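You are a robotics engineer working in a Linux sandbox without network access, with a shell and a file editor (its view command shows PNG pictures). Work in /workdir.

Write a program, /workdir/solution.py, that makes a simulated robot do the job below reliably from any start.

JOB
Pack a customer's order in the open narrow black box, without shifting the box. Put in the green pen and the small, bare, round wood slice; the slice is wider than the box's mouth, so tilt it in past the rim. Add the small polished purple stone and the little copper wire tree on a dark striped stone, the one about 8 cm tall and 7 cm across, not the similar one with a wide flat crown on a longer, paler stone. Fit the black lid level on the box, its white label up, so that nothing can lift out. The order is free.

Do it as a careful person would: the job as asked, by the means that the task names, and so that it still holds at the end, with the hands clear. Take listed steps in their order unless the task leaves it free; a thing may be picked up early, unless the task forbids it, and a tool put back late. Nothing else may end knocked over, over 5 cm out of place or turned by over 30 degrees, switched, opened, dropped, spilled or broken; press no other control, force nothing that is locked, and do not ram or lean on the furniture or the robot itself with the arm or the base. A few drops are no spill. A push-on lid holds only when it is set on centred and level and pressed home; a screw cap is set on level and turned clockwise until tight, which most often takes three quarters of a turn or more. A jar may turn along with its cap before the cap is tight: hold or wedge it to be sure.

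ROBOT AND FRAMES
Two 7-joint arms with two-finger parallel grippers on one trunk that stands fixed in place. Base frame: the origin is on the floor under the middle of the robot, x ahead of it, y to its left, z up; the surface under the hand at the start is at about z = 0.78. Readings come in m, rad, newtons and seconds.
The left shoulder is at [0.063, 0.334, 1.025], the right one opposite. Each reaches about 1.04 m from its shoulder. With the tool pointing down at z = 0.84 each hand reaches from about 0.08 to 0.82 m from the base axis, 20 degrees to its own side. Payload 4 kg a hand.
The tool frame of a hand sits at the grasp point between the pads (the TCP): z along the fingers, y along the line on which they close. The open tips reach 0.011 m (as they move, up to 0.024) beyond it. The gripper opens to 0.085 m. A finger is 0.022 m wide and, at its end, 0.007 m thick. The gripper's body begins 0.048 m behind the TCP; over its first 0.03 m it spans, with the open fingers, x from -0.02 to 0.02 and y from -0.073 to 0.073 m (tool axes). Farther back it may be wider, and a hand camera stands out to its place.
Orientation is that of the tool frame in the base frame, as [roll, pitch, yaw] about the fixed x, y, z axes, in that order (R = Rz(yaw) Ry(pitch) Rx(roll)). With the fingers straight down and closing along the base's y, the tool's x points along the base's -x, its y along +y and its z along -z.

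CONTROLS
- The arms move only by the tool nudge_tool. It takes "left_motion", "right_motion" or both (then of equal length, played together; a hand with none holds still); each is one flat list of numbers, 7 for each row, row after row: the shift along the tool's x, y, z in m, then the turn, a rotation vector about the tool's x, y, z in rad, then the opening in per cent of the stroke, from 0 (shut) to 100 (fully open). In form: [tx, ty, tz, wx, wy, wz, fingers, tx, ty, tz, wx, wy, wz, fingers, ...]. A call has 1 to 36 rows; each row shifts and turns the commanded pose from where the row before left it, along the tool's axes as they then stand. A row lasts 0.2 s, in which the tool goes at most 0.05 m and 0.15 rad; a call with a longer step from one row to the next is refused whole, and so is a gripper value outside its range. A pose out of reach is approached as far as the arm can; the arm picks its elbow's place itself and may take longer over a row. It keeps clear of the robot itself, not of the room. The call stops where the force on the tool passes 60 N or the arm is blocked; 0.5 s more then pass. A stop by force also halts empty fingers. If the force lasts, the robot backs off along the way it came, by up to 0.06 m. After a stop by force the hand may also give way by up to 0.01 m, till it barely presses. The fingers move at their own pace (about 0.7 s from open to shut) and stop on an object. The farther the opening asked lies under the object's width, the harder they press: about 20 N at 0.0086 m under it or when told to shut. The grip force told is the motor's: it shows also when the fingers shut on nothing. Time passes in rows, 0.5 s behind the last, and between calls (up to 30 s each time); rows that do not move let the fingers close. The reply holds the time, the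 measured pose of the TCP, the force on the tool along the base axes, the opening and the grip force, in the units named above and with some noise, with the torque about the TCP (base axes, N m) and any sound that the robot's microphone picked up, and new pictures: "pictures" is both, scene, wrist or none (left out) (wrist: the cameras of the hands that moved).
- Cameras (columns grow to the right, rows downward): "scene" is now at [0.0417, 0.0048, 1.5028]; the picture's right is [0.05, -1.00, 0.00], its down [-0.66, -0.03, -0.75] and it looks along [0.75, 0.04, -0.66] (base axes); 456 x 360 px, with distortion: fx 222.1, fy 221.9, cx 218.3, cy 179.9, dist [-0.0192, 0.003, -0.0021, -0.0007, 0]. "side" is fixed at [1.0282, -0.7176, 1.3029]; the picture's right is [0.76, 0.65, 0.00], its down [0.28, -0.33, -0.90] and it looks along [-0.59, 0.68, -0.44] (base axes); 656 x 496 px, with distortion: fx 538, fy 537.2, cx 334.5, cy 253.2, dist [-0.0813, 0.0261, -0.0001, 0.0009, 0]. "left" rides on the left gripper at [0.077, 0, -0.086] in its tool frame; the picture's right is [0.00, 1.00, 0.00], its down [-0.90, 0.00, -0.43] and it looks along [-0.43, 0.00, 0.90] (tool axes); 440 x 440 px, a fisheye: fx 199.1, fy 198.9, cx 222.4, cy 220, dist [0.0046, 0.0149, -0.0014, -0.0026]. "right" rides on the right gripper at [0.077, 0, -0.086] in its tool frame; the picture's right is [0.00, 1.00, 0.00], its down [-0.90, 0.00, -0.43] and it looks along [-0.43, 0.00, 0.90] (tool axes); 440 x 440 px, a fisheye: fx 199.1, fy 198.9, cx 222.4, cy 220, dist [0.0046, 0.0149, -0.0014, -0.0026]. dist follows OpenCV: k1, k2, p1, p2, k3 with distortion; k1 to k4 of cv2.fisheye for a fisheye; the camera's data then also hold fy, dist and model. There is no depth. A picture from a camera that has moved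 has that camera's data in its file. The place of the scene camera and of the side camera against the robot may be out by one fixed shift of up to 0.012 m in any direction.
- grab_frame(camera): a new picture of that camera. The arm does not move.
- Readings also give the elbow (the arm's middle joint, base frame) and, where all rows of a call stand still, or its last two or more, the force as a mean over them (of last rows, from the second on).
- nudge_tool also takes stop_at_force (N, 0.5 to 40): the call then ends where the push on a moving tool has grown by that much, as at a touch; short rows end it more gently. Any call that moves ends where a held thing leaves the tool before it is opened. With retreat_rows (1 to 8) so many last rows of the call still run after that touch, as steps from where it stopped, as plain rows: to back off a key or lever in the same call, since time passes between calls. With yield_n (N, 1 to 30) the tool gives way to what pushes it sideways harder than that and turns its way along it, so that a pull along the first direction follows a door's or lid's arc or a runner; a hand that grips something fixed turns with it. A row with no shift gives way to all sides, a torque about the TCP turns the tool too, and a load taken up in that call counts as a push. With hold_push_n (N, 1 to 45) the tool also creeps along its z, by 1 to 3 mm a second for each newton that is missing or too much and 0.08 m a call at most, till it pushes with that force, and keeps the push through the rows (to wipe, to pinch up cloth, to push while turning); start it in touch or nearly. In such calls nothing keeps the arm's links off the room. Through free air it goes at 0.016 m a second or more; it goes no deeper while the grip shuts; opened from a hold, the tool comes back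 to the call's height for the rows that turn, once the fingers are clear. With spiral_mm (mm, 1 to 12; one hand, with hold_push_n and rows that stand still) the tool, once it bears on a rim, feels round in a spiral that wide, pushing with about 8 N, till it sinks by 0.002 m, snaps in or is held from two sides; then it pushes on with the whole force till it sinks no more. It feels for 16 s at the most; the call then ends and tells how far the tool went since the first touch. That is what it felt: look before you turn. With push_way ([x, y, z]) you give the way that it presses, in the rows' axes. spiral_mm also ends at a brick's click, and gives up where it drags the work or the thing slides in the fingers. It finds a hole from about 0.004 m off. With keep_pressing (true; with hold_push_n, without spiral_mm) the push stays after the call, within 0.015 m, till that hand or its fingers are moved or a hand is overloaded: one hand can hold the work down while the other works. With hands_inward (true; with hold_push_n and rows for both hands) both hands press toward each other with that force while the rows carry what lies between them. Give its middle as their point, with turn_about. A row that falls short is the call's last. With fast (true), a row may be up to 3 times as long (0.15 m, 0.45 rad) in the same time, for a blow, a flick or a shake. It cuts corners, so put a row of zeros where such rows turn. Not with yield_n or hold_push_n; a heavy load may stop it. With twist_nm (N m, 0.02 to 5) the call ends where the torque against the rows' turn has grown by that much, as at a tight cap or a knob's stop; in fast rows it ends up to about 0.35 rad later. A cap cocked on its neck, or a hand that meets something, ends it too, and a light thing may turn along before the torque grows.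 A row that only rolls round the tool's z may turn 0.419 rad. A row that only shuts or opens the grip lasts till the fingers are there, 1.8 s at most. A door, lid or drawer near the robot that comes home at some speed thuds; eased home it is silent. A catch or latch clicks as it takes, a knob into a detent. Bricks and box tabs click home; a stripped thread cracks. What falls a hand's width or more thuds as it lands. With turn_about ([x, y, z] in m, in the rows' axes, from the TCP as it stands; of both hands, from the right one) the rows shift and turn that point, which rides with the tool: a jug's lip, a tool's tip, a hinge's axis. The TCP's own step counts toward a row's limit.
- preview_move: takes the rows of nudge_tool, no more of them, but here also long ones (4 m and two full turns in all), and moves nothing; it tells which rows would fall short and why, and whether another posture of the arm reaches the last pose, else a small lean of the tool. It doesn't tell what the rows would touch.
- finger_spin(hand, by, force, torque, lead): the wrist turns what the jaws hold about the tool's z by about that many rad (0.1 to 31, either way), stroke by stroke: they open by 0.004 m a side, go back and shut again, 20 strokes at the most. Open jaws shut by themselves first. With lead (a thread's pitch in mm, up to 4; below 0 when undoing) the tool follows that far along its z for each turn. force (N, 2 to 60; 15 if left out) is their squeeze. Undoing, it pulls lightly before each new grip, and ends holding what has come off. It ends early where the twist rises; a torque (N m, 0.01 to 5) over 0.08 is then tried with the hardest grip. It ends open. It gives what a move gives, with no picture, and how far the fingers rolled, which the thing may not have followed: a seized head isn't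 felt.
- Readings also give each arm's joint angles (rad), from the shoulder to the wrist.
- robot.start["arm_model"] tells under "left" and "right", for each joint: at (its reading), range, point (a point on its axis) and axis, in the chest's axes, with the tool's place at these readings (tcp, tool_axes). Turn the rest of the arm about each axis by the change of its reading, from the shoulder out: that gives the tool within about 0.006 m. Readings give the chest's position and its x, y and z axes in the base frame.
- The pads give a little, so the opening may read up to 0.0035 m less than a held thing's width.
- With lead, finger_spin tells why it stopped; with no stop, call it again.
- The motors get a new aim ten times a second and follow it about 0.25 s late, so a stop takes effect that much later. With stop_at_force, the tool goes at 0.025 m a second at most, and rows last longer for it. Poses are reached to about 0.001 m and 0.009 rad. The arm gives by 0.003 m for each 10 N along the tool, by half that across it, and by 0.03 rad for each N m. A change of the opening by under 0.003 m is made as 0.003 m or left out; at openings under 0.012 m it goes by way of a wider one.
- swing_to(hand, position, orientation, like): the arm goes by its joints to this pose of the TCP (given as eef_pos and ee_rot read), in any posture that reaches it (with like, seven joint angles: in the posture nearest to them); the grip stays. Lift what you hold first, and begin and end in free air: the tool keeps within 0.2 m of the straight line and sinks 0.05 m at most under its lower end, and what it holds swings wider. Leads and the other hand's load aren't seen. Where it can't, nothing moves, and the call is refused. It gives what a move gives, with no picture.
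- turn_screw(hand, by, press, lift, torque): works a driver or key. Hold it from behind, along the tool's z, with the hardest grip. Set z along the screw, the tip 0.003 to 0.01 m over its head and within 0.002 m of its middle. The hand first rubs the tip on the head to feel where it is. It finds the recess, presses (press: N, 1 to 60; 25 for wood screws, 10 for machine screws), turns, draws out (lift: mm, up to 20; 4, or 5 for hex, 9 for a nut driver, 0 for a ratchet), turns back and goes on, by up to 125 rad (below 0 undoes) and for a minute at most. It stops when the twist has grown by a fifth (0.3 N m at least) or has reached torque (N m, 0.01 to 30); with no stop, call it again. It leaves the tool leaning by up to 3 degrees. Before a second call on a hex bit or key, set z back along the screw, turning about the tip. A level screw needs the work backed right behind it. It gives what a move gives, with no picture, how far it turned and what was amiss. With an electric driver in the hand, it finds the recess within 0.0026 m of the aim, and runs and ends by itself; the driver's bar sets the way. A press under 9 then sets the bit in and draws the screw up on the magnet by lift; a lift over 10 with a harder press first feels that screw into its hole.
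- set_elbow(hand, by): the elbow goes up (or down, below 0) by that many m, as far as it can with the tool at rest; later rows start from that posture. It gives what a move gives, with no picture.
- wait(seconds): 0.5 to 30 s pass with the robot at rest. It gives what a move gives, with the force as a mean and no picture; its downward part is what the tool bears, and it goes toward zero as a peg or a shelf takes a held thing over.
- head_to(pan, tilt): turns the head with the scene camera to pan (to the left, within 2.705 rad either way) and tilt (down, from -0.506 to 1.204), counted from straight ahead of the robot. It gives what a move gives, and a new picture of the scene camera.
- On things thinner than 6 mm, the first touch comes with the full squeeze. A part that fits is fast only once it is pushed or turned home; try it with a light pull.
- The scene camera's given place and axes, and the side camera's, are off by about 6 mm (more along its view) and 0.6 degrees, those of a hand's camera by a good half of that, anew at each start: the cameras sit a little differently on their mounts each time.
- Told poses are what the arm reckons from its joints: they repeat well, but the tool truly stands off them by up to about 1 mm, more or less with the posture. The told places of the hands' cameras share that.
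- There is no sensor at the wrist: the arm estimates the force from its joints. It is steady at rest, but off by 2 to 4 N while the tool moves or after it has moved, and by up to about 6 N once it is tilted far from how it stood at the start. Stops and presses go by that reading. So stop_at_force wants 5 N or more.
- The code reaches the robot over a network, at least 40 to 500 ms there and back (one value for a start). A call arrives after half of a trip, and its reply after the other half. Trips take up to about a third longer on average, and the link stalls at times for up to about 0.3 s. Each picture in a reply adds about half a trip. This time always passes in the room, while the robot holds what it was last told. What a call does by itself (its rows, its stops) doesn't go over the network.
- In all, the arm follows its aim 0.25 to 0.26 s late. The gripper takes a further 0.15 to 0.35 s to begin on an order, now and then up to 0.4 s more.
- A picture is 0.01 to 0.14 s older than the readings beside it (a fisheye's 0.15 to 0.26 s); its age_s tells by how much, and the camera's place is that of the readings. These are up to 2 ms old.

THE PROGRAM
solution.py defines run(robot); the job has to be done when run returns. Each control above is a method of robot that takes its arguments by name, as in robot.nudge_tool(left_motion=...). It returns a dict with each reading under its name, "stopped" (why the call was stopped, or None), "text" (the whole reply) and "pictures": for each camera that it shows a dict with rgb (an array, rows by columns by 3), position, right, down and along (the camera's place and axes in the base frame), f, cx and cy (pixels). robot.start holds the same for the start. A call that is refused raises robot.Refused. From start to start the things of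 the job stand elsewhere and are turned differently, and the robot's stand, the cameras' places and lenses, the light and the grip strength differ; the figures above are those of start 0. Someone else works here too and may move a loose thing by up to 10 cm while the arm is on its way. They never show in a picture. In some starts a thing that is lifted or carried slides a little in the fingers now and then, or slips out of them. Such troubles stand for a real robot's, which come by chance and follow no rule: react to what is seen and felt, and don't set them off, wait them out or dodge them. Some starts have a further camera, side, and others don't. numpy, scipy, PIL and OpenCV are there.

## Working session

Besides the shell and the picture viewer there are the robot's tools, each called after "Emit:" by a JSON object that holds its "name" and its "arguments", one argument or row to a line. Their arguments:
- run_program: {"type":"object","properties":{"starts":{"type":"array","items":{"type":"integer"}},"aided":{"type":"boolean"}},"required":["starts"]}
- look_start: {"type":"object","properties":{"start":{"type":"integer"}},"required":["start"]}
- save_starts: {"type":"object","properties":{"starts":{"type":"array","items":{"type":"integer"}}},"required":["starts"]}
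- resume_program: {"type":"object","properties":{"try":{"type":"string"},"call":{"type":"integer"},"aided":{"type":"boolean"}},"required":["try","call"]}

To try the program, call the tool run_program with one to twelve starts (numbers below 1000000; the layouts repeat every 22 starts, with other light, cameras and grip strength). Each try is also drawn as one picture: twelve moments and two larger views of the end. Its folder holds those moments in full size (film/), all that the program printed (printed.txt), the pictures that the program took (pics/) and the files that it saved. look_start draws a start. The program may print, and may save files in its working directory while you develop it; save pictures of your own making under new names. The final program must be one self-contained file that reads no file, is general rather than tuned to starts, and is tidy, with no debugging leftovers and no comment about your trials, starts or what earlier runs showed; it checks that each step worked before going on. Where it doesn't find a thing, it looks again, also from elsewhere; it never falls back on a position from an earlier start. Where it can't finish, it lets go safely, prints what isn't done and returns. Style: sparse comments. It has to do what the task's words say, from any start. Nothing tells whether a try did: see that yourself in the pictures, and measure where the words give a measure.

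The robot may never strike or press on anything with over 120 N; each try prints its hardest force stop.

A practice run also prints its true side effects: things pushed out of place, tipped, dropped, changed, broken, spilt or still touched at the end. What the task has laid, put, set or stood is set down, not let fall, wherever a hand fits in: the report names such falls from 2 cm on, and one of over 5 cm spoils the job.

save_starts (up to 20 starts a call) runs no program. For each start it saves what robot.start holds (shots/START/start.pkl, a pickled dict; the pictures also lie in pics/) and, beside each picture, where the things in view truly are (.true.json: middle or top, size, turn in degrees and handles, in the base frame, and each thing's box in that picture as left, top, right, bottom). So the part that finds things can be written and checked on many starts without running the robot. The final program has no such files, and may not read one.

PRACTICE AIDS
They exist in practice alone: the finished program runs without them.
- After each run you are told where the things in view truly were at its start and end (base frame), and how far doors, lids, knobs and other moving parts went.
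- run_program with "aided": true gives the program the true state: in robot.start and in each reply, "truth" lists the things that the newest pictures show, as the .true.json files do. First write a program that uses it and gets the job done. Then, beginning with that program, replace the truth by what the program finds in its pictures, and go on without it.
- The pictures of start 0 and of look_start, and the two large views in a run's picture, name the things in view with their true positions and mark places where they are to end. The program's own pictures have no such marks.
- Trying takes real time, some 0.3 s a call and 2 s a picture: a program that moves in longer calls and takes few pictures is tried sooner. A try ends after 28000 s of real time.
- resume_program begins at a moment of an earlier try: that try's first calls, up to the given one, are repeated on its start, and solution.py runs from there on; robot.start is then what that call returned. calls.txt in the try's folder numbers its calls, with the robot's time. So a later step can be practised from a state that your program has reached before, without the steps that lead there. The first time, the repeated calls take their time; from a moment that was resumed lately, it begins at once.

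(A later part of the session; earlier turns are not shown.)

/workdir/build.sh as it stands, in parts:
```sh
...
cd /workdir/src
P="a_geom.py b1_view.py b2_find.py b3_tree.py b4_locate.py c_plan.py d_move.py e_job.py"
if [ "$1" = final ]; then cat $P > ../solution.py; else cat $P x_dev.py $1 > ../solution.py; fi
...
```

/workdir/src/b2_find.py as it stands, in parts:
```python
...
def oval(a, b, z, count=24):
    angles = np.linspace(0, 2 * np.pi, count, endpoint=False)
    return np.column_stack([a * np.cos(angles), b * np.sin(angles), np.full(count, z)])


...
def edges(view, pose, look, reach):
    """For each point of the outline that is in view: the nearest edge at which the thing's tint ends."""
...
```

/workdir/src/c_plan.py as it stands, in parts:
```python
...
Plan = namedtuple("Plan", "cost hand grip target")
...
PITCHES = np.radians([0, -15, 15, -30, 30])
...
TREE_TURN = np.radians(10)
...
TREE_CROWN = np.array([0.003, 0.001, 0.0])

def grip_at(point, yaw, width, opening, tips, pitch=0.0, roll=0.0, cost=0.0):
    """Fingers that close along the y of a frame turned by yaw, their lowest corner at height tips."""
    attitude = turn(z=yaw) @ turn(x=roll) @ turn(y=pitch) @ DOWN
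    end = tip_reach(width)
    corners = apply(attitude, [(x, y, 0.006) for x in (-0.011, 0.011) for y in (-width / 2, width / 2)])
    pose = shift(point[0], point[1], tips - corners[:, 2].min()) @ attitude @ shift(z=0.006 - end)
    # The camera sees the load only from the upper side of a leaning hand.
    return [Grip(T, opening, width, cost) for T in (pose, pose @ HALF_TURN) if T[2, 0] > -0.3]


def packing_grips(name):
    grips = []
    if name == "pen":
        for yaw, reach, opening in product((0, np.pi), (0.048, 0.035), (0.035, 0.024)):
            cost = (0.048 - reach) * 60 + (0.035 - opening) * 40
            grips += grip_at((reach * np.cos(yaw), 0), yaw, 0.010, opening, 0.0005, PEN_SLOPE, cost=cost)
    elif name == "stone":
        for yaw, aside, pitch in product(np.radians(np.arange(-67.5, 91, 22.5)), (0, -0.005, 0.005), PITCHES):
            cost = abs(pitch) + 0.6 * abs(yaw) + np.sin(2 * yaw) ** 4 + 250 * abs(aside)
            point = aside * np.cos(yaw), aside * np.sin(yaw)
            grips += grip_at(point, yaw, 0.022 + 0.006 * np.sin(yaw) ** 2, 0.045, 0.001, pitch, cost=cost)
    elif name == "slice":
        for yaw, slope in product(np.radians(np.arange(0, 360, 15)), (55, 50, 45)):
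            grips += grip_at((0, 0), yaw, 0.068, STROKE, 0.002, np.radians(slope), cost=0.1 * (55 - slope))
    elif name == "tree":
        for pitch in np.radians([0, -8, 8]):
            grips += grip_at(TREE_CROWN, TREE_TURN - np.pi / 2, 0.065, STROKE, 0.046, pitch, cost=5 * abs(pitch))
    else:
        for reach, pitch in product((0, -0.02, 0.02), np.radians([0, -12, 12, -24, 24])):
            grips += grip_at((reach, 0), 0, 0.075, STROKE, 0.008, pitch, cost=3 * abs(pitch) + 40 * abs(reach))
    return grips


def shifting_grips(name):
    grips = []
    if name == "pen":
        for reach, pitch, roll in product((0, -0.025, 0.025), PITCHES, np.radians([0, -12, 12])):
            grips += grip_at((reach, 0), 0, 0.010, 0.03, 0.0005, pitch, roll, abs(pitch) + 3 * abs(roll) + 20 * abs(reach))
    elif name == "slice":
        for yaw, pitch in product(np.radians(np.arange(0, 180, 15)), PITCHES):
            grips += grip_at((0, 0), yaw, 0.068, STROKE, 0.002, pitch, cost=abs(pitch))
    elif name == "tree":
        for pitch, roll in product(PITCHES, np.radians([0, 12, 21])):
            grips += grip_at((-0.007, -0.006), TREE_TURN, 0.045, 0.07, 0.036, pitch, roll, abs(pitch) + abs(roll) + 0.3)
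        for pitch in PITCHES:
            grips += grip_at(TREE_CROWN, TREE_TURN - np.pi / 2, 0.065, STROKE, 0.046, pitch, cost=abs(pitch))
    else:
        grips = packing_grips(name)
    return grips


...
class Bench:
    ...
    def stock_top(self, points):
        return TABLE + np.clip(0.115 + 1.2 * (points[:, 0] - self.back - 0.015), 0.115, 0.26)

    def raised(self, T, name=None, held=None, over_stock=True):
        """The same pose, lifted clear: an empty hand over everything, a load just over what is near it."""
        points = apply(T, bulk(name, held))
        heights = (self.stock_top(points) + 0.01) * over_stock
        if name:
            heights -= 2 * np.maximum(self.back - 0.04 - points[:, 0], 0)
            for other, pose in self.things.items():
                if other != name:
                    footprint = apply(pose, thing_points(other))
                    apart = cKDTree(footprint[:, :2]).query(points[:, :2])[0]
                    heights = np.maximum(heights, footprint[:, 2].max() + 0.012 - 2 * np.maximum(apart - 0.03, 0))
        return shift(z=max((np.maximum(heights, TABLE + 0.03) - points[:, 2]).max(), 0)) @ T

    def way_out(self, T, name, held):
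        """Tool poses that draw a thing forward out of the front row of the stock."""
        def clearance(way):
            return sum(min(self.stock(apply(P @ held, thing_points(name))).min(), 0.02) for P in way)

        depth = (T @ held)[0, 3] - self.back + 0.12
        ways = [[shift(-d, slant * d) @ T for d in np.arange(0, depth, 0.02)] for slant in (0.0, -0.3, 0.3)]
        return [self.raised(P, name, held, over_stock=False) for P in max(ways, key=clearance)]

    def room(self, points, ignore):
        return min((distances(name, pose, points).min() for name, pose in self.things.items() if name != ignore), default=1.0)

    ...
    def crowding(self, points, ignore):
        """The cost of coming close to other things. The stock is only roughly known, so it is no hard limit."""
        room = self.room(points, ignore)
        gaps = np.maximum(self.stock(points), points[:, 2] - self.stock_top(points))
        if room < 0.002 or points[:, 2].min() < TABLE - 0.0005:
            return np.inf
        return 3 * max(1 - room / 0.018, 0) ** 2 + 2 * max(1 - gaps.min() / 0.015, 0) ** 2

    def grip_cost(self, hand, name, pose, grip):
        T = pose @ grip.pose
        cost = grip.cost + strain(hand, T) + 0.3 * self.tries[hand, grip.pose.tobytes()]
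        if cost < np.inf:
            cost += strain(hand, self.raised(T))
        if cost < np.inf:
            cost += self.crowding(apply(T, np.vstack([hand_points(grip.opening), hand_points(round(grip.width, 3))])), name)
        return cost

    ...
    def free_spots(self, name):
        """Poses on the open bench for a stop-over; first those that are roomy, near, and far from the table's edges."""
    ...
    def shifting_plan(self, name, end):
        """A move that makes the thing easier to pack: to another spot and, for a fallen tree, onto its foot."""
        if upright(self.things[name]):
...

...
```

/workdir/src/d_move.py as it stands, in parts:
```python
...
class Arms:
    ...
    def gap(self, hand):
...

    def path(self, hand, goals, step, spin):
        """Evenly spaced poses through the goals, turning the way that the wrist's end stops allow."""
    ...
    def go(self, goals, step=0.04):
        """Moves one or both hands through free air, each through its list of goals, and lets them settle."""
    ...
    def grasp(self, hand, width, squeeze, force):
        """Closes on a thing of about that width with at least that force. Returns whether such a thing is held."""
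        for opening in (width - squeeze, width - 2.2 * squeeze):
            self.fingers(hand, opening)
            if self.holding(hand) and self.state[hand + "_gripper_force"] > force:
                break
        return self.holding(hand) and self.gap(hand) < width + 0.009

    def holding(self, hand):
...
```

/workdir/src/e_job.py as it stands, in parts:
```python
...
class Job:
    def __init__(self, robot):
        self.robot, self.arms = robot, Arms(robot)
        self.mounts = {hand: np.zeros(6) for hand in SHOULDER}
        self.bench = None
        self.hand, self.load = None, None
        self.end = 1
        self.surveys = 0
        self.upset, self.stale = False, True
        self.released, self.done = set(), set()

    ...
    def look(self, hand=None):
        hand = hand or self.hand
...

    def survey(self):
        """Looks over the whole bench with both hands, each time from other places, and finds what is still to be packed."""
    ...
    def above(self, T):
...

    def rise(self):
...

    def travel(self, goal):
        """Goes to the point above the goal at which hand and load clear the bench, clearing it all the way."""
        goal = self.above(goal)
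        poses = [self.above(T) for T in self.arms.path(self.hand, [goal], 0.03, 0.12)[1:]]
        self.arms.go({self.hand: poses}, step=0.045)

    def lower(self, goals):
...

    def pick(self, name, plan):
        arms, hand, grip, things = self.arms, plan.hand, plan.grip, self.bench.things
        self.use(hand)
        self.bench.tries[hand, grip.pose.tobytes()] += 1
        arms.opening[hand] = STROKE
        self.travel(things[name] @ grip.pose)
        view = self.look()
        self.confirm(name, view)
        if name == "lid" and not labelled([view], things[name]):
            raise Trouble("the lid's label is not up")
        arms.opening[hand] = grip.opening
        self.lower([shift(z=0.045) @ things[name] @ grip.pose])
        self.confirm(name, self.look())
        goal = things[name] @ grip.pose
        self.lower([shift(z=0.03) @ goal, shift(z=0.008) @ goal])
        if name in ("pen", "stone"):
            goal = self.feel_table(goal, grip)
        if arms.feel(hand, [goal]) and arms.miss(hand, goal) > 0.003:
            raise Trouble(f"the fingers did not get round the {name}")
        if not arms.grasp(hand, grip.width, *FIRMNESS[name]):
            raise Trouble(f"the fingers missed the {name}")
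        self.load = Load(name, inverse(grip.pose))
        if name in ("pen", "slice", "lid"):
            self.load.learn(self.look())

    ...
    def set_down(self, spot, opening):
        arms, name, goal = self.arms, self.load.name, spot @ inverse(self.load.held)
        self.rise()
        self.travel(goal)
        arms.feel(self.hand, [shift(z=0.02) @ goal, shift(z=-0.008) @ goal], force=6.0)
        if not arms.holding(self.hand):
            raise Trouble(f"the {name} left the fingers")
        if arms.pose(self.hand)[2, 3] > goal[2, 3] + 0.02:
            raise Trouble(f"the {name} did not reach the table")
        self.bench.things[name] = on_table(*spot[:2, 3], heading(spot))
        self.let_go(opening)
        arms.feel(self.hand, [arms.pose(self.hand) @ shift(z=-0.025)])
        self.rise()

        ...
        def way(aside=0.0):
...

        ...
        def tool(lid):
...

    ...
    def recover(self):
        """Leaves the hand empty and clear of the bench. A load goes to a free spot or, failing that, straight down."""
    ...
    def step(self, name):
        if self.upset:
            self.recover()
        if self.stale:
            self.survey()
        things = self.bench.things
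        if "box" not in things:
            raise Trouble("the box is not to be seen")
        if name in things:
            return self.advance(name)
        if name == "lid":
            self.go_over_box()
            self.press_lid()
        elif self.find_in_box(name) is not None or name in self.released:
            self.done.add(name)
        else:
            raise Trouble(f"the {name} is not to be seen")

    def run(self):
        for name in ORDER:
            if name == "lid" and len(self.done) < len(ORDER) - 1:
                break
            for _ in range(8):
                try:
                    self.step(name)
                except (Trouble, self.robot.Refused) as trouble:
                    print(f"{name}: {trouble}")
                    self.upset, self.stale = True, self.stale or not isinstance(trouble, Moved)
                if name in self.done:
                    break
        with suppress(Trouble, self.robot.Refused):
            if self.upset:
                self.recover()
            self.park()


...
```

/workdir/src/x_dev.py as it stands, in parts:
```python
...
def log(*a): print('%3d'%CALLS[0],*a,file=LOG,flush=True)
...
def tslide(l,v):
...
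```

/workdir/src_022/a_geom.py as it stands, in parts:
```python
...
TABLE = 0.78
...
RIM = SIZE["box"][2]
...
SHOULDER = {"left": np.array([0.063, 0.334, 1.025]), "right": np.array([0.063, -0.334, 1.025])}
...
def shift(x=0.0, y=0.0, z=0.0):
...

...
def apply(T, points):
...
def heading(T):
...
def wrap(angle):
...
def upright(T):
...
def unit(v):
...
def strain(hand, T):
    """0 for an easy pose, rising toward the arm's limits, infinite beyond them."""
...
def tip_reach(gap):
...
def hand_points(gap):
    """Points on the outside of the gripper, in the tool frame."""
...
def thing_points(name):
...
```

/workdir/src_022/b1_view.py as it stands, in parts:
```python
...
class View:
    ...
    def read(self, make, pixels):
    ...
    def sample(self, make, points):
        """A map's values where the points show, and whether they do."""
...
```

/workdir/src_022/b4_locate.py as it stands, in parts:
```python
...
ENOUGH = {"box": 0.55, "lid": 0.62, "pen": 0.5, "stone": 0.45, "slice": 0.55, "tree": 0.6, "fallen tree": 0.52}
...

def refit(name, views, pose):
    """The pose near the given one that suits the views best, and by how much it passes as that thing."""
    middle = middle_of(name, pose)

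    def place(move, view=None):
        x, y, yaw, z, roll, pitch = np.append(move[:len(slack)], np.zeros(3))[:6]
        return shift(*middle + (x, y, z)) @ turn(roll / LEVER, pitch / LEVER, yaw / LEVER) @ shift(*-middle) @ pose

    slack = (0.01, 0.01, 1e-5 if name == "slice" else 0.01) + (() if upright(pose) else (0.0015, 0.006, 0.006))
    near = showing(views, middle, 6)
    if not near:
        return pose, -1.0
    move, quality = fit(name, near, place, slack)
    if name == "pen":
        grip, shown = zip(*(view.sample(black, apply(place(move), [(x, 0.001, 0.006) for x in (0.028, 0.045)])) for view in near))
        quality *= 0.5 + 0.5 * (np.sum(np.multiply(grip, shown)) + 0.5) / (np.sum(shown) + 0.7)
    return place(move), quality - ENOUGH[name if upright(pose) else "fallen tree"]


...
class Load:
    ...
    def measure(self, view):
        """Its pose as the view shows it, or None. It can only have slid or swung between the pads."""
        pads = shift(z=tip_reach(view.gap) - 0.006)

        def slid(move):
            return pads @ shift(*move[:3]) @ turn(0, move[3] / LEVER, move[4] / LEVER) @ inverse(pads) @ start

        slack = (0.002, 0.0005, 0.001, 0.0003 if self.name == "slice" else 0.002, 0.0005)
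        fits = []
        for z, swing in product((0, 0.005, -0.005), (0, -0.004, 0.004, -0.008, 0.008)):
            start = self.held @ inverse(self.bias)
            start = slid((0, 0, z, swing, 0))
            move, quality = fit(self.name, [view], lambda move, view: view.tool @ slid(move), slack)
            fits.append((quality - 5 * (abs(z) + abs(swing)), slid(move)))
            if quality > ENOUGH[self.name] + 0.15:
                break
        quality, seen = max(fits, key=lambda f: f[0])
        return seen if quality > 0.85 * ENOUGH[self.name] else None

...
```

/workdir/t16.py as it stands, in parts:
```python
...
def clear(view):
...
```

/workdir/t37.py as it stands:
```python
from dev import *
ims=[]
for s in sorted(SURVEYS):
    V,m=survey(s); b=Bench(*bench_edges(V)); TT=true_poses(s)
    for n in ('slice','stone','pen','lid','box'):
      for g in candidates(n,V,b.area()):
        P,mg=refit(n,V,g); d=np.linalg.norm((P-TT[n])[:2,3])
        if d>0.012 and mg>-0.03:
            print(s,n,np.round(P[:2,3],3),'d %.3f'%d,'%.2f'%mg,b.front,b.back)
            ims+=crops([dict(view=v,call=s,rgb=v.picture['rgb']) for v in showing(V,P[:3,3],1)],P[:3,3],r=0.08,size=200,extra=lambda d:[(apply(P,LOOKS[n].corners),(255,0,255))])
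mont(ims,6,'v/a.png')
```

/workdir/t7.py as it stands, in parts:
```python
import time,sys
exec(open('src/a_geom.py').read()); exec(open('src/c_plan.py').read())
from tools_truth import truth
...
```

View /workdir/v/a.png

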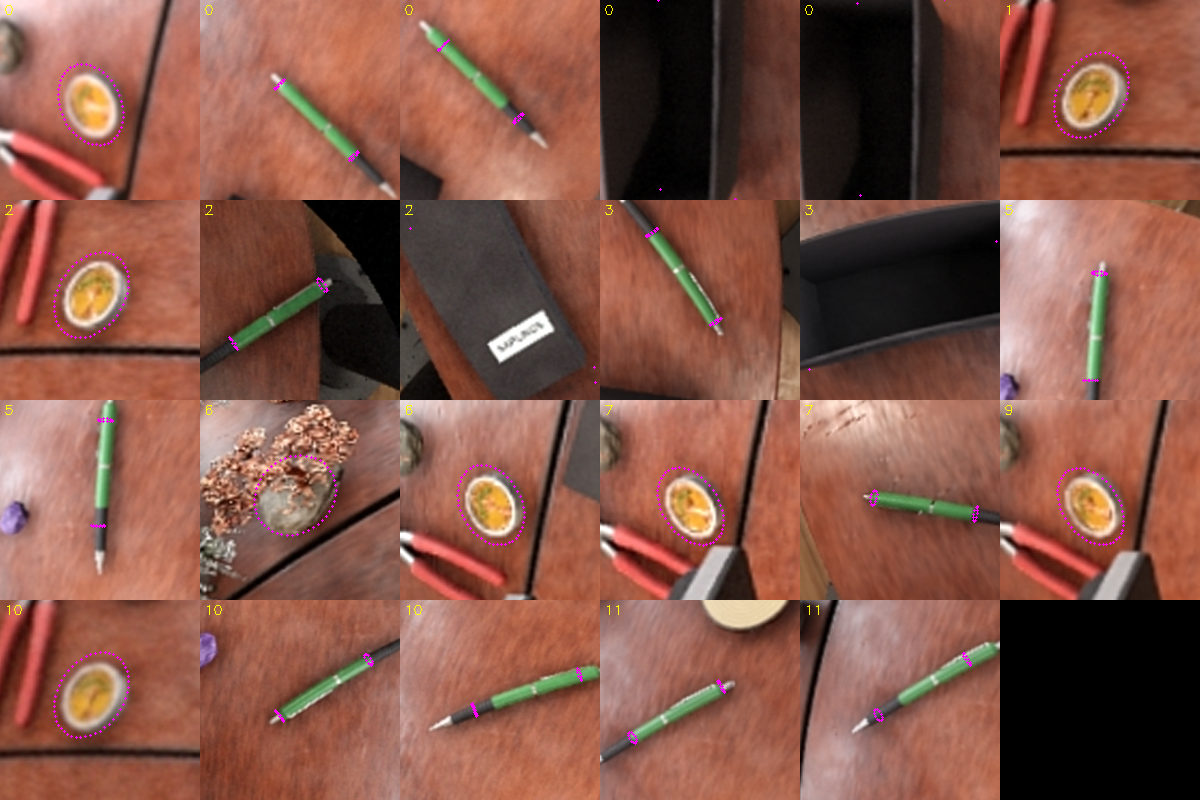

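```bash
cd /workdir && python3 - <<'EOF'
def sub(f,a,b):
    s=open('src/'+f).read(); assert s.count(a)==1,(f,a,s.count(a)); open('src/'+f,'w').write(s.replace(a,b))
# ---- locating
sub('b4_locate.py','''    if name == "pen":
        grip, shown = zip(*(view.sample(black, apply(place(move), [(x, 0.001, 0.006) for x in (0.028, 0.045)])) for view in near))
        quality *= 0.5 + 0.5 * (np.sum(np.multiply(grip, shown)) + 0.5) / (np.sum(shown) + 0.7)
    return place(move), quality - ENOUGH[name if upright(pose) else "fallen tree"]
''','''    return place(move), quality * likeness(name, near, place(move)) - ENOUGH[name if upright(pose) else "fallen tree"]
''')
sub('b4_locate.py','''def refit(name, views, pose):''','''def likeness(name, views, pose):
    """Checks beyond the outline, up to 1: the slice is bare, and the pen has its black grip ahead of the green barrel."""
    def share(tint, points):
        values, shown = zip(*(view.sample(tint, apply(pose, points)) for view in views))
        return (np.sum(np.multiply(values, shown)) + 0.1) / (np.sum(shown) + 0.2)

    if name == "slice":
        return share(pale, oval(0.015, 0.015, 0.014, 12))
    if name == "pen":
        grip, beside = (share(black, list(product((0.028, 0.045), ys, [0.006]))) for ys in ([0.001], [-0.013, 0.015]))
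        return 0.5 + 0.5 * grip - 0.25 * beside
    return 1.0


def refit(name, views, pose):''')
sub('b4_locate.py','''        slack = (0.002, 0.0005, 0.001, 0.0003 if self.name == "slice" else 0.002, 0.0005)
        fits = []
        for z, swing in product((0, 0.005, -0.005), (0, -0.004, 0.004, -0.008, 0.008)):
''','''        slack, swings = (0.002, 0.0005, 0.001, 0.002, 0.0005), (0, -0.004, 0.004, -0.008, 0.008)
        if self.name == "slice":
            # A disc seen face on tells little of its tilt and distance.
            slack, swings = (0.0003, 0.0005, 0.0005, 1e-5, 1e-5), (0,)
        fits = []
        for z, swing in product((0, 0.005, -0.005), swings):
''')
sub('b4_locate.py','''            if quality > ENOUGH[self.name] + 0.15:''','''            if quality > ENOUGH[self.name] + 0.15 * (len(swings) > 1):''')
# ---- grips
sub('c_plan.py','''    end = tip_reach(width)
    corners = apply(attitude, [(x, y, 0.006) for x in (-0.011, 0.011) for y in (-width / 2, width / 2)])
    pose = shift(point[0], point[1], tips - corners[:, 2].min()) @ attitude @ shift(z=0.006 - end)
''','''    corners = apply(attitude, [(x, y, depth) for x in (-0.011, 0.011) for y in (-width / 2, width / 2)])
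    pose = shift(point[0], point[1], tips - corners[:, 2].min()) @ attitude @ shift(z=depth - tip_reach(width))
''')
sub('c_plan.py','''def grip_at(point, yaw, width, opening, tips, pitch=0.0, roll=0.0, cost=0.0):
    """Fingers that close along the y of a frame turned by yaw, their lowest corner at height tips."""
''','''def grip_at(point, yaw, width, opening, tips, pitch=0.0, roll=0.0, cost=0.0, depth=0.006):
    """Fingers that close along the y of a frame turned by yaw, their lowest corner at height tips.

    They pass over the point that deep behind their ends.
    """
''')
sub('c_plan.py','''        for pitch in PITCHES:
            grips += grip_at(TREE_CROWN''','''        for pitch, roll in product(PITCHES, np.radians([0, 12, 21, 30])):
            cost = abs(pitch) + abs(roll) + 2
            grips += grip_at((0.011, 0.003), TREE_TURN, 0.029, 0.046, 0.044, pitch, roll, cost, depth=0.016)
        for pitch in PITCHES[:3]:
            grips += grip_at(TREE_CROWN''')
sub('d_move.py','''self.holding(hand) and self.gap(hand) < width + 0.009''','''self.holding(hand) and -0.0045 < self.gap(hand) - width < 0.009''')
# ---- carrying
sub('c_plan.py','''np.maximum(heights, TABLE + 0.03)''','''np.maximum(heights, TABLE + 0.018)''')
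sub('c_plan.py','''    def way_out(self, T, name, held):''','''    def carrying_cost(self, hand, poses, name, held):
        """Rates a way by the harm that a slip would do on it: it should be short, low and far from the table's edges."""
        cost = 0.0
        for before, T in zip(poses, poses[1:]):
            points = apply(T @ held, thing_points(name))
            (x, y, _), fall = points.mean(0), points[:, 2].min() - TABLE
            edge = min(x - self.front, y - self.right, self.back - x)
            risk = 0.05 + 2 * fall + np.exp(-max(edge, 0) / (0.03 + 0.5 * fall)) + 0.2 * min(strain(hand, T), 8)
            cost += risk * np.linalg.norm((T - before)[:3, 3])
        return cost

    def way_out(self, T, name, held):''')
sub('e_job.py','''        """Goes to the point above the goal at which hand and load clear the bench, clearing it all the way."""
        goal = self.above(goal)
        poses = [self.above(T) for T in self.arms.path(self.hand, [goal], 0.03, 0.12)[1:]]
        self.arms.go({self.hand: poses}, step=0.045)
''','''        """Takes the empty hand over everything to above the goal."""
        poses = self.arms.path(self.hand, [self.above(goal)], 0.03, 0.12)
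        self.arms.go({self.hand: [self.above(T) for T in poses[1:]]}, step=0.045)

    def carry(self, goal):
        """Lifts the load and takes it to above the goal, low, and along the safest lane of the bench."""
        self.rise()
        arms, hand, bench, goal = self.arms, self.hand, self.bench, self.above(goal)
        straight = arms.path(hand, [goal], 0.01, 0.05)
        bends = [straight[int(share * len(straight))] for share in (0.2, 0.8)]
        lanes = [[shift(x - T[0, 3]) @ T for T in bends] for x in np.arange(bench.front + 0.08, bench.back - 0.06, 0.035)]
        ways = [[self.above(shift(z=-1) @ T) for T in arms.path(hand, lane + [goal], 0.02, 0.1)[:-1]] + [goal]
                for lane in [[], *lanes]]
        arms.go({hand: min(ways, key=lambda way: bench.carrying_cost(hand, way, self.load.name, self.load.held))}, step=0.025)
''')
sub('e_job.py','''        self.rise()
        self.travel(goal)
        arms.feel''','''        self.carry(goal)
        arms.feel''')
sub('e_job.py','''        self.rise()
        self.travel(way()[0])''','''        self.carry(way()[0])''')
sub('e_job.py','''            self.rise()
            self.travel(tool(shift(z=RIM)))''','''            self.carry(tool(shift(z=RIM)))''')
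sub('e_job.py','''            for _ in range(8):
                try:''','''            self.searches = 0
            for _ in range(16):
                try:''')
sub('e_job.py','''                if name in self.done:
                    break
        with''','''                if name in self.done or self.searches > 3:
                    break
        with''')
sub('e_job.py','''        if "box" not in things:
            raise''','''        self.searches += "box" not in things or name not in things
        if "box" not in things:
            raise''')
sub('e_job.py','''        self.surveys = 0
''','''        self.surveys, self.searches = 0, 0
''')
EOF
python3 t37.py; python3 t33.py | head -8 | cut -c1-170
cat > src/x_grip.py <<'EOF'

def _run(robot):
    j=Job(robot); j.survey(); b=j.bench; a=j.arms
    spots=[s for s in b.free_spots('tree') if abs(wrap(heading(s)+np.pi/2))<0.01 and s[0,3]>0.57]
    spots.sort(key=lambda s:-min(b.room(apply(s,thing_points('tree')),'tree'),0.12)+0.1*abs(s[1,3]))
    S=spots[0]; log('spot',S[:2,3])
    def G(roll,pitch,x=0.011): return grip_at((x, 0.003), TREE_TURN, 0.029, 0.046, 0.044, np.radians(pitch), np.radians(roll), 0, depth=0.016)
    def plan(grips):
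        return min((Plan(b.grip_cost(h,'tree',b.things['tree'],g)+b.grip_cost(h,'tree',S,g),h,g,S) for h in SHOULDER for g in grips),key=lambda p:p.cost)
    for roll,pitch in [(None,0)]+[(0,0),(12,0),(21,0),(30,0),(21,15),(21,-15),(21,30),(21,-30),(30,15),(30,-15),(12,-15),(12,15)]:
        try:
            if j.upset: j.recover()
            if j.stale: j.survey()
            if not upright(b.things['tree']):
                p=b.shifting_plan('tree',1); log('RIGHT',p.cost); j.pick('tree',p); j.set_down(p.target,p.grip.opening); j.look(); log('AFTER',TRUTH['tree']['tilt']); j.stale=True; continue
            p=plan(shifting_grips('tree') if roll is None else G(roll,pitch))
            if p.cost==np.inf: p=plan(shifting_grips('tree')); roll='any'
            b.tries.clear(); j.pick('tree',p); g0=a.gap(j.hand); f0=a.state[j.hand+'_gripper_force']; F=a.state[j.hand+'_wrist_force']
            T=shift(z=0.03)@a.pose(j.hand); a.go({j.hand:[T]},step=0.02); v=j.look(); r=tslide(j.load,v)
            a.go({j.hand:[shift(y=0.05)@T,shift(y=-0.05)@T,shift(x=-0.04)@T,T]},step=0.045); v=j.look()
            log('GRIP',roll,pitch,'gap',g0,a.gap(j.hand),'f',f0,a.state[j.hand+'_gripper_force'],r,'|',tslide(j.load,v))
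            j.set_down(S,p.grip.opening)
        except Trouble as e:
            log('!!',roll,pitch,e); j.upset=True; j.stale=not isinstance(e,Moved)
EOF
./build.sh x_grip.py
```

```text
0 pen [ 0.5   -0.184] d 0.016 0.01 0.38000000000000017 0.7160000000000004
0 box [ 0.564 -0.009] d 0.016 0.02 0.38000000000000017 0.7160000000000004
0 box [ 0.558 -0.043] d 0.018 -0.01 0.38000000000000017 0.7160000000000004
2 pen [ 0.396 -0.049] d 0.044 0.10 0.3820000000000002 0.7160000000000004
2 lid [0.461 0.238] d 0.016 -0.01 0.3820000000000002 0.7160000000000004
3 pen [ 0.497 -0.007] d 0.040 -0.01 0.4320000000000002 0.7680000000000005
3 box [0.561 0.1  ] d 0.015 -0.03 0.4320000000000002 0.7680000000000005
5 pen [ 0.604 -0.236] d 0.015 -0.00 0.4300000000000002 0.7660000000000005
10 pen [ 0.533 -0.322] d 0.043 -0.03 0.38000000000000017 0.7160000000000004
10 pen [ 0.576 -0.286] d 0.013 -0.02 0.38000000000000017 0.7160000000000004
11 pen [ 0.589 -0.239] d 0.041 0.02 0.38000000000000017 0.7160000000000004
box 0.15; lid 0.34; pen -1.0; stone -1.0; slice -0.38; tree 0.04; 0.7160000000000004 [0.7624 0.0958] [0.63435828 0.0588787 ]
8.9 left w0.029 z[ 0.36  0.03 -0.93] x[ 0.09 -1.    0.  ] strain 0.0 0.4 room 0.004 gap -0.007 at [ 16. -55. -30.] [0.803 0.072 0.899]
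8.9 left w0.029 z[ 0.36  0.03 -0.93] x[-0.09  1.   -0.  ] strain 0.0 0.4 room 0.004 gap -0.007 at [-16.  55. -30.] [0.803 0.072 0.899]
10.2 left w0.029 z[ 0.22 -0.24 -0.94] x[ 0.03 -0.97  0.25] strain 0.0 0.8 room 0.009 gap -0.011 at [ 16. -67. -74.] [0.812 0.095 0.941]
12.5 right w0.029 z[ 0.27  0.52 -0.81] x[-0.25  0.85  0.47] strain 0.0 0.6 room 0.017 gap -0.017 at [-16.  59. -45.] [0.809 0.048 0.904]
13.8 right w0.029 z[ 0.39  0.54 -0.75] x[-0.32  0.84  0.43] strain 0.3 0.0 room 0.006 gap -0.017 at [-44.  20. -85.] [ 0.76  -0.001  0.909]
14.9 left w0.029 z[ 0.22 -0.24 -0.94] x[-0.03  0.97 -0.25] strain 0.0 0.8 room 0.009 gap -0.020 at [100.  18. -82.] [0.759 0.205 0.909]
24.0 left w0.065 z[ 0.26  0.02 -0.97] x[-0.96 -0.08 -0.26] strain 0.7 1.7 room 0.023 gap -0.034 at [ 14. -72. -34.] [0.744 0.019 0.876]
```

Emit:
{"name": "run_program", "arguments": {
  "starts": [2],
  "aided": true
}}

```text
start 2: the program ran to its end; ended at 669 s after 376 calls; force stops 0; side effects: tree zebra is still touched; picture: runs/024_start2/film.png
truly, at the start (base frame, m): pen middle [0.434, -0.027, 0.785], turned 31.0 degrees; black packing box middle [0.55, 0.05, 0.828], turned 0.0 degrees; small wood slice middle [0.639, -0.023, 0.787], turned -75.0 degrees; little copper tree middle [0.666, 0.094, 0.82], turned -141.0 degrees; tumbled amethyst middle [0.454, -0.404, 0.787], turned -37.0 degrees; black packing box lid middle [0.458, 0.254, 0.794], turned 9.0 degrees; trailing bead plant middle [0.753, 0.253, 0.837], turned -90.0 degrees
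truly, at the end (base frame, m): pen middle [0.434, -0.027, 0.785], turned 31.0 degrees; black packing box middle [0.55, 0.05, 0.828], turned 0.0 degrees; small wood slice middle [0.639, -0.023, 0.787], turned -75.0 degrees; little copper tree middle [0.635, -0.239, 0.82], turned -91.0 degrees; tumbled amethyst middle [0.454, -0.404, 0.787], turned -37.0 degrees; black packing box lid middle [0.458, 0.254, 0.794], turned 9.0 degrees; bead lavender pot middle [0.757, -0.277, 0.833], turned -90.0 degrees; amber chip tree middle [0.794, -0.219, 0.862], turned -90.0 degrees; jade carving middle [0.77, -0.358, 0.854], turned -90.0 degrees; garnet chip tree middle [0.762, -0.141, 0.821], turned -90.0 degrees; white pitted pebble middle [0.768, -0.359, 0.822], turned -90.0 degrees; coiled wire willow middle [0.797, -0.379, 0.903], turned -90.0 degrees; blue crystal tree middle [0.878, -0.279, 0.846], turned -90.0 degrees; black chip tree middle [0.826, -0.087, 0.838], turned -90.0 degrees; crooked copper tree middle [0.862, -0.162, 0.845], turned -90.0 degrees; small bead plant middle [0.742, -0.036, 0.815], turned -90.0 degrees
```

```bash
cd /workdir && grep -E "GRIP|!!|grasp False|RIGHT|AFTER|Error" runs/024_start2/log.txt | cut -c1-170
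```

```text
 40 GRIP None 0 gap 0.0448 0.0448 f 17.1 17.0 TRUE slide [0, 0, 1] tilt 1/1 | TRUE slide [-1, 0, 0] tilt 0/0
 53   grasp False 0.0392 43.1
 53 !! 0 0 the fingers missed the tree
 89 !! 12 0 something is in the way
125 !! 21 0 something is in the way
167 GRIP any 0 gap 0.0652 0.0652 f 21.3 21.0 TRUE slide [-1, 0, -1] tilt 0/0 | TRUE slide [0, 0, 0] tilt 0/0
178 !! 21 15 something is in the way
214 !! 21 -15 something is in the way
250 !! 21 30 something is in the way
285 !! 21 -30 the tree has moved
290 !! any 15 the tree has moved
301   grasp False 0.014 15.5
301 !! 30 -15 the fingers missed the tree
339 !! 12 -15 something is in the way
376 !! 12 15 the fingers did not get round the tree
```

```bash
cd /workdir && grep -h "GRIP" runs/021_start2/log.txt | cut -c5-150 | sed 's/TRUE slide//g' | head -12; grep -nE "stopped|f46" runs/024_start2/trace.txt | sed -E 's/ q \[[^]]*\]//' | cut -c1-120 | head -24
```

```text
GRIP None 0 gap 0.0452 0.0452 f 16.9 16.3 F [0.1, -1.9, 1.6]  [0, 0, 0] tilt 0/0 |  [0, 0, -1] tilt 0/0
GRIP any 0 gap 0.0652 0.0652 f 20.6 20.7 F [-0.8, -2.1, 1.6]  [0, 0, 0] tilt 0/0 |  [1, -1, 0] tilt 0/0
GRIP any 0.004 gap 0.0652 0.0652 f 16.8 16.7 F [-0.8, -1.4, 1.4]  [0, 0, 0] tilt 0/0 |  [-1, 0, -1] tilt 0/0
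GRIP any 0.008 gap 0.0652 0.0652 f 20.8 20.8 F [0.0, -1.8, 1.7]  [-1, 0, 0] tilt 0/0 |  [0, -1, 0] tilt 0/0
GRIP any 0.012 gap 0.0656 0.0656 f 20.9 20.9 F [-1.2, -2.2, 1.7]  [-1, 0, 0] tilt 0/0 |  [-1, 0, -1] tilt 0/0
GRIP 22 0 gap 0.044 0.044 f 20.0 20.6 F [-0.7, -2.6, 0.3]  [1, -2, 0] tilt 0/0 |  [1, -2, -1] tilt 0/0
GRIP 22 0.006 gap 0.0436 0.0436 f 16.5 17.0 F [-1.2, -2.1, 0.8]  [1, -2, -1] tilt 0/0 |  [2, -2, 0] tilt 0/0
GRIP 22 0.01 gap 0.0436 0.0436 f 17.5 16.5 F [-1.1, -1.8, 2.5]  [2, -2, -1] tilt 0/0 |  [2, -2, 0] tilt 0/0
GRIP 12 0 gap 0.0452 0.0452 f 20.9 20.6 F [0.5, -0.9, 0.8]  [2, -1, -1] tilt 0/0 |  [2, -2, -1] tilt 0/0
GRIP 12 0.004 gap 0.0452 0.0452 f 17.4 16.9 F [1.2, -2.1, 1.0]  [2, -2, -1] tilt 0/0 |  [1, -1, -1] tilt 0/0
GRIP 0 0 gap 0.0448 0.0448 f 16.4 17.3 F [1.3, -2.3, 1.1]  [0, 0, 0] tilt 0/0 |  [1, 0, 0] tilt 0/0
GRIP any 0 gap 0.0656 0.0656 f 20.9 21.2 F [-0.4, -0.8, 1.0]  [0, 0, 1] tilt 0/0 |  [0, -1, 0] tilt 0/0
43: 43 nudge t86.1 r rows 18 f41.0 pos [0.6166, -0.2361, 0.8412] gap 0.0448 grip 16.6 F [-1.1, -2.5, 1.3] stopped in row
49: 49 nudge t96.2 r rows 10 f46.0 pos [0.6245, -0.2517, 0.8931] gap 0.0460 grip 0.1 F [-0.5, -1.5, 2.0]
51: 51 nudge t98.9 r rows 10 f46.0 pos [0.625, -0.2517, 0.8562] gap 0.0460 grip 0.0 F [-1.2, -1.0, 1.0]
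52: 52 nudge t100.3 r rows 4 f46.0 pos [0.6248, -0.2513, 0.8485] gap 0.0460 grip 0.0 F [-0.4, -2.2, 0.1]
87: 87 nudge t160.2 r rows 9 f46.0 pos [0.6249, -0.2517, 0.8954] gap 0.0464 grip 0.1 F [-0.2, -1.9, 2.2]
89: 89 nudge t162.8 r rows 10 f46.0 pos [0.6247, -0.2512, 0.8622] gap 0.0464 grip 0.1 F [-1.6, -1.8, 1.4] stopped in row
123:123 nudge t221.8 r rows 9 f46.0 pos [0.6233, -0.2525, 0.8962] gap 0.0464 grip 0.0 F [0.2, -2.3, 2.7]
125:125 nudge t224.2 r rows 10 f46.0 pos [0.6234, -0.2515, 0.8697] gap 0.0464 grip 0.7 F [-1.6, -1.9, 1.4] stopped in ro
170:170 nudge t299.5 r rows 18 f61.0 pos [0.6239, -0.2429, 0.8441] gap 0.0652 grip 20.3 F [-0.7, -1.4, 1.8] stopped in r
176:176 nudge t312.3 r rows 10 f46.0 pos [0.6215, -0.2543, 0.8988] gap 0.0464 grip 0.0 F [-0.1, -3.9, 0.5]
178:178 nudge t315.0 r rows 11 f46.0 pos [0.6222, -0.2548, 0.868] gap 0.0464 grip 0.1 F [-0.6, -2.5, 1.7] stopped in row
212:212 nudge t371.8 r rows 10 f46.0 pos [0.6228, -0.251, 0.8988] gap 0.0464 grip 0.0 F [-1.0, -1.3, 1.9]
214:214 nudge t374.4 r rows 11 f46.0 pos [0.6221, -0.2506, 0.8717] gap 0.0464 grip 0.3 F [-0.2, -1.7, 1.9] stopped in ro
248:248 nudge t434.4 r rows 9 f46.0 pos [0.6235, -0.2567, 0.8992] gap 0.0464 grip 0.2 F [1.2, -2.7, 0.7]
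250:250 nudge t437.2 r rows 11 f46.0 pos [0.6251, -0.2561, 0.8738] gap 0.0464 grip 0.0 F [1.7, -3.2, 1.6] stopped in row
284:284 nudge t498.3 l rows 10 f46.0 pos [0.6211, -0.2479, 0.8985] gap 0.0464 grip 0.1 F [2.7, -0.5, -0.3]
296:296 nudge t530.9 l rows 10 f46.0 pos [0.6222, -0.251, 0.8994] gap 0.0464 grip 0.1 F [0.6, 0.4, 0.2]
298:298 nudge t533.8 l rows 11 f46.0 pos [0.6204, -0.2515, 0.866] gap 0.0476 grip 0.4 F [-1.3, 0.1, 3.0]
299:299 nudge t535.6 l rows 5 f46.0 pos [0.6215, -0.2534, 0.8632] gap 0.0456 grip 8.1 F [-0.4, -3.1, 9.1]
337:337 nudge t602.7 r rows 9 f46.0 pos [0.6369, -0.2496, 0.898] gap 0.0464 grip 0.0 F [-1.4, -0.5, 2.3]
339:339 nudge t605.4 r rows 11 f46.0 pos [0.6377, -0.2487, 0.8654] gap 0.0464 grip 0.6 F [-1.7, -2.3, 3.2] stopped in ro
373:373 nudge t664.3 r rows 10 f46.0 pos [0.6342, -0.2534, 0.8979] gap 0.0464 grip 0.0 F [0.4, -2.3, 1.6]
375:375 nudge t667.6 r rows 11 f46.0 pos [0.6348, -0.2538, 0.8605] gap 0.0464 grip 0.1 F [-1.2, -2.4, 1.7]
376:376 nudge t668.8 r rows 4 f46.0 pos [0.6351, -0.254, 0.8598] gap 0.0464 grip 0.1 F [-0.4, -2.0, 1.9] stopped in row 
```

```bash
cd /workdir && python3 - <<'EOF'
def sub(f,a,b):
    s=open('src/'+f).read(); assert s.count(a)==1,(f,a,s.count(a)); open('src/'+f,'w').write(s.replace(a,b))
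s=open('src/c_plan.py').read()
i=s.index('        for pitch, roll in product(PITCHES, np.radians([0, 12, 21])):'); j=s.index('        for pitch in PITCHES[:3]:')
open('src/c_plan.py','w').write(s[:i]+'''        for pitch, roll, opening in product(PITCHES, np.radians([0, 7, 14, 21]), (0.068, 0.058)):
            cost = abs(pitch) + abs(roll) + 0.3 + 100 * (0.068 - opening)
            grips += grip_at((-0.007, -0.006), TREE_TURN, 0.045, opening, 0.038, pitch, roll, cost, depth=0.016)
'''+s[j:])
sub('c_plan.py','''def packing_grips(name):''','''def short_of(T, distance):
    """A pose on the way down to a grip; that way lies in the plane of the pads."""
    return shift(*distance * unit((0, 0, 1) - T[2, 1] * T[:3, 1])) @ T


def packing_grips(name):''')
sub('c_plan.py','''        gaps = np.maximum(self.stock(points), points[:, 2] - self.stock_top(points))
        if room < 0.002 or points[:, 2].min() < TABLE - 0.0005:
            return np.inf
        return 3 * max(1 - room / 0.018, 0) ** 2 + 2 * max(1 - gaps.min() / 0.015, 0) ** 2
''','''        if room < 0.002 or points[:, 2].min() < TABLE - 0.0005:
            return np.inf
        beside = self.stock(points)
        maybe, surely = (np.maximum(beside, points[:, 2] - top).min() for top in (self.stock_top(points), TABLE + 0.08))
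        return 3 * max(1 - room / 0.018, 0) ** 2 + 2 * max(1 - maybe / 0.015, 0) ** 2 + 2 * min(surely / 0.008, 0) ** 2
''')
sub('c_plan.py','''            cost += self.crowding(apply(T, np.vstack([hand_points(grip.opening), hand_points(round(grip.width, 3))])), name)
''','''            sweep = (short_of(T, 0.015), grip.opening), (T, grip.opening), (T, round(grip.width, 3))
            cost += self.crowding(np.vstack([apply(P, hand_points(gap)) for P, gap in sweep]), name)
''')
sub('e_job.py','''        self.lower([shift(z=0.045) @ things[name] @ grip.pose])''','''        self.lower([short_of(things[name] @ grip.pose, 0.045)])''')
sub('e_job.py','''        self.lower([shift(z=0.03) @ goal, shift(z=0.008) @ goal])''','''        self.lower([short_of(goal, 0.04), short_of(goal, 0.008)])''')
sub('x_grip.py','''    def G(roll,pitch,x=0.011): return grip_at((x, 0.003), TREE_TURN, 0.029, 0.046, 0.044,''','''    def G(roll,pitch): return grip_at((-0.007, -0.006), TREE_TURN, 0.045, 0.058, 0.038,''')
sub('x_grip.py','[(0,0),(12,0),(21,0),(30,0),(21,15),(21,-15),(21,30),(21,-30),(30,15),(30,-15),(12,-15),(12,15)]','[(0,0),(7,0),(14,0),(21,0),(21,15),(21,-15),(21,30),(21,-30),(7,30),(7,-30),(14,-15),(14,15)]')
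sub('x_grip.py',"s[0,3]>0.57]","0.6>s[0,3]>0.52]")
EOF
python3 t33.py | head -9 | cut -c1-170; ./build.sh x_grip.py
```

```text
box 0.15; lid 0.34; pen -1.0; stone -1.0; slice -0.38; tree 0.04; 0.7160000000000004 [0.7624 0.0958] [0.63435828 0.0588787 ]
30.2 left w0.065 z[ 0.26  0.02 -0.97] x[-0.96 -0.08 -0.26] strain 0.7 1.7 room 0.023 gap -0.034 at [ 14. -72. -34.] [0.744 0.019 0.876]
30.3 left w0.065 z[ 0.26  0.02 -0.97] x[0.96 0.08 0.26] strain 0.1 0.9 room 0.036 gap -0.036 at [100.  18. -82.] [0.837 0.081 0.951]
inf left w0.045 z[ 0. -0. -1.] x[-0.09  1.   -0.  ] strain inf inf room 0.002 gap -0.026 at [-16.  69. -81.] [0.827 0.093 0.921]
inf left w0.045 z[ 0. -0. -1.] x[ 0.09 -1.    0.  ] strain inf inf room 0.002 gap -0.026 at [ 16. -69. -81.] [0.827 0.093 0.921]
inf left w0.045 z[ 0. -0. -1.] x[-0.09  1.   -0.  ] strain inf inf room 0.006 gap -0.026 at [-16.  68. -77.] [0.827 0.093 0.918]
inf left w0.045 z[ 0. -0. -1.] x[ 0.09 -1.    0.  ] strain inf inf room 0.006 gap -0.026 at [ 16. -68. -77.] [0.827 0.093 0.918]
inf left w0.045 z[ 0.12  0.01 -0.99] x[-0.09  1.   -0.  ] strain 0.7 inf room -0.002 gap -0.018 at [-16.  66. -35.] [0.819 0.093 0.886]
inf left w0.045 z[ 0.12  0.01 -0.99] x[ 0.09 -1.    0.  ] strain 0.7 inf room -0.002 gap -0.018 at [ 16. -66. -35.] [0.819 0.093 0.886]
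```

Emit:
{"name": "run_program", "arguments": {
  "starts": [2],
  "aided": true
}}

```text
start 2: the program ran to its end; ended at 459 s after 256 calls; force stops 0; side effects: none; picture: runs/025_start2/film.png
truly, at the start (base frame, m): pen middle [0.434, -0.027, 0.785], turned 31.0 degrees; black packing box middle [0.55, 0.05, 0.828], turned 0.0 degrees; small wood slice middle [0.639, -0.023, 0.787], turned -75.0 degrees; little copper tree middle [0.666, 0.094, 0.82], turned -141.0 degrees; tumbled amethyst middle [0.454, -0.404, 0.787], turned -37.0 degrees; black packing box lid middle [0.458, 0.254, 0.794], turned 9.0 degrees; trailing bead plant middle [0.753, 0.253, 0.837], turned -90.0 degrees
truly, at the end (base frame, m): pen middle [0.434, -0.027, 0.785], turned 31.0 degrees; black packing box middle [0.55, 0.05, 0.828], turned 0.0 degrees; small wood slice middle [0.639, -0.023, 0.787], turned -75.0 degrees; little copper tree middle [0.562, -0.2, 0.82], turned -91.0 degrees; tumbled amethyst middle [0.454, -0.404, 0.787], turned -37.0 degrees; black packing box lid middle [0.458, 0.254, 0.794], turned 9.0 degrees; garnet chip tree middle [0.762, -0.141, 0.821], turned -90.0 degrees; bead lavender pot middle [0.757, -0.277, 0.833], turned -90.0 degrees; amber chip tree middle [0.794, -0.219, 0.862], turned -90.0 degrees; jade carving middle [0.77, -0.358, 0.854], turned -90.0 degrees; small bead plant middle [0.742, -0.036, 0.815], turned -90.0 degrees; white pitted pebble middle [0.768, -0.359, 0.822], turned -90.0 degrees; black chip tree middle [0.826, -0.087, 0.838], turned -90.0 degrees; coiled wire willow middle [0.797, -0.379, 0.903], turned -90.0 degrees; crooked copper tree middle [0.862, -0.162, 0.845], turned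 -90.0 degrees; blue crystal tree middle [0.878, -0.279, 0.846], turned -90.0 degrees
```

```bash
cd /workdir && grep -E "GRIP|!!|grasp False|RIGHT|AFTER|Error" runs/025_start2/log.txt | sed 's/TRUE slide//g' | cut -c1-170
```

```text
 40 GRIP None 0 gap 0.0452 0.0452 f 16.6 16.3  [-1, 1, 0] tilt 0/0 |  [-1, 0, 1] tilt 0/0
 57 GRIP 0 0 gap 0.0448 0.0448 f 16.3 16.8  [2, -1, 1] tilt 0/0 |  [2, -1, 1] tilt 0/0
 74 GRIP 7 0 gap 0.0452 0.0452 f 21.5 21.2  [1, 0, 0] tilt 1/0 |  [1, -1, 1] tilt 0/0
 91 GRIP 14 0 gap 0.0448 0.0448 f 16.3 17.0  [2, -1, -1] tilt 3/0 |  [2, 0, -1] tilt 2/0
109 GRIP 21 0 gap 0.044 0.044 f 16.8 16.6  [0, -1, 0] tilt 1/0 |  [0, -1, 1] tilt 1/0
127 GRIP 21 15 gap 0.0436 0.0436 f 16.3 16.3  [0, -1, 0] tilt 3/0 |  [0, -2, 0] tilt 4/0
145 GRIP 21 -15 gap 0.0436 0.0436 f 16.6 16.8  [0, -2, 0] tilt 2/0 |  [0, -2, 0] tilt 2/0
163 GRIP any 30 gap 0.0652 0.0652 f 16.3 16.9  [0, 0, 0] tilt 0/0 |  [0, -1, 0] tilt 0/0
180 GRIP any -30 gap 0.0652 0.0652 f 21.4 20.5  [-1, -1, 0] tilt 0/0 |  [-1, -1, 0] tilt 0/0
197 GRIP 7 30 gap 0.0452 0.0452 f 21.4 20.6  [1, -1, 0] tilt 2/0 |  [2, -1, 0] tilt 2/0
215 GRIP 7 -30 gap 0.0452 0.0452 f 20.5 21.2  [0, 0, 0] tilt 0/0 |  [1, 0, 0] tilt 0/0
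232 GRIP 14 -15 gap 0.0452 0.0452 f 16.9 16.7  [0, -1, 1] tilt 0/0 |  [-1, -1, 0] tilt 0/0
250 GRIP 14 15 gap 0.0452 0.0452 f 16.7 17.2  [0, -1, 0] tilt 1/0 |  [-1, -1, 0] tilt 1/0
```

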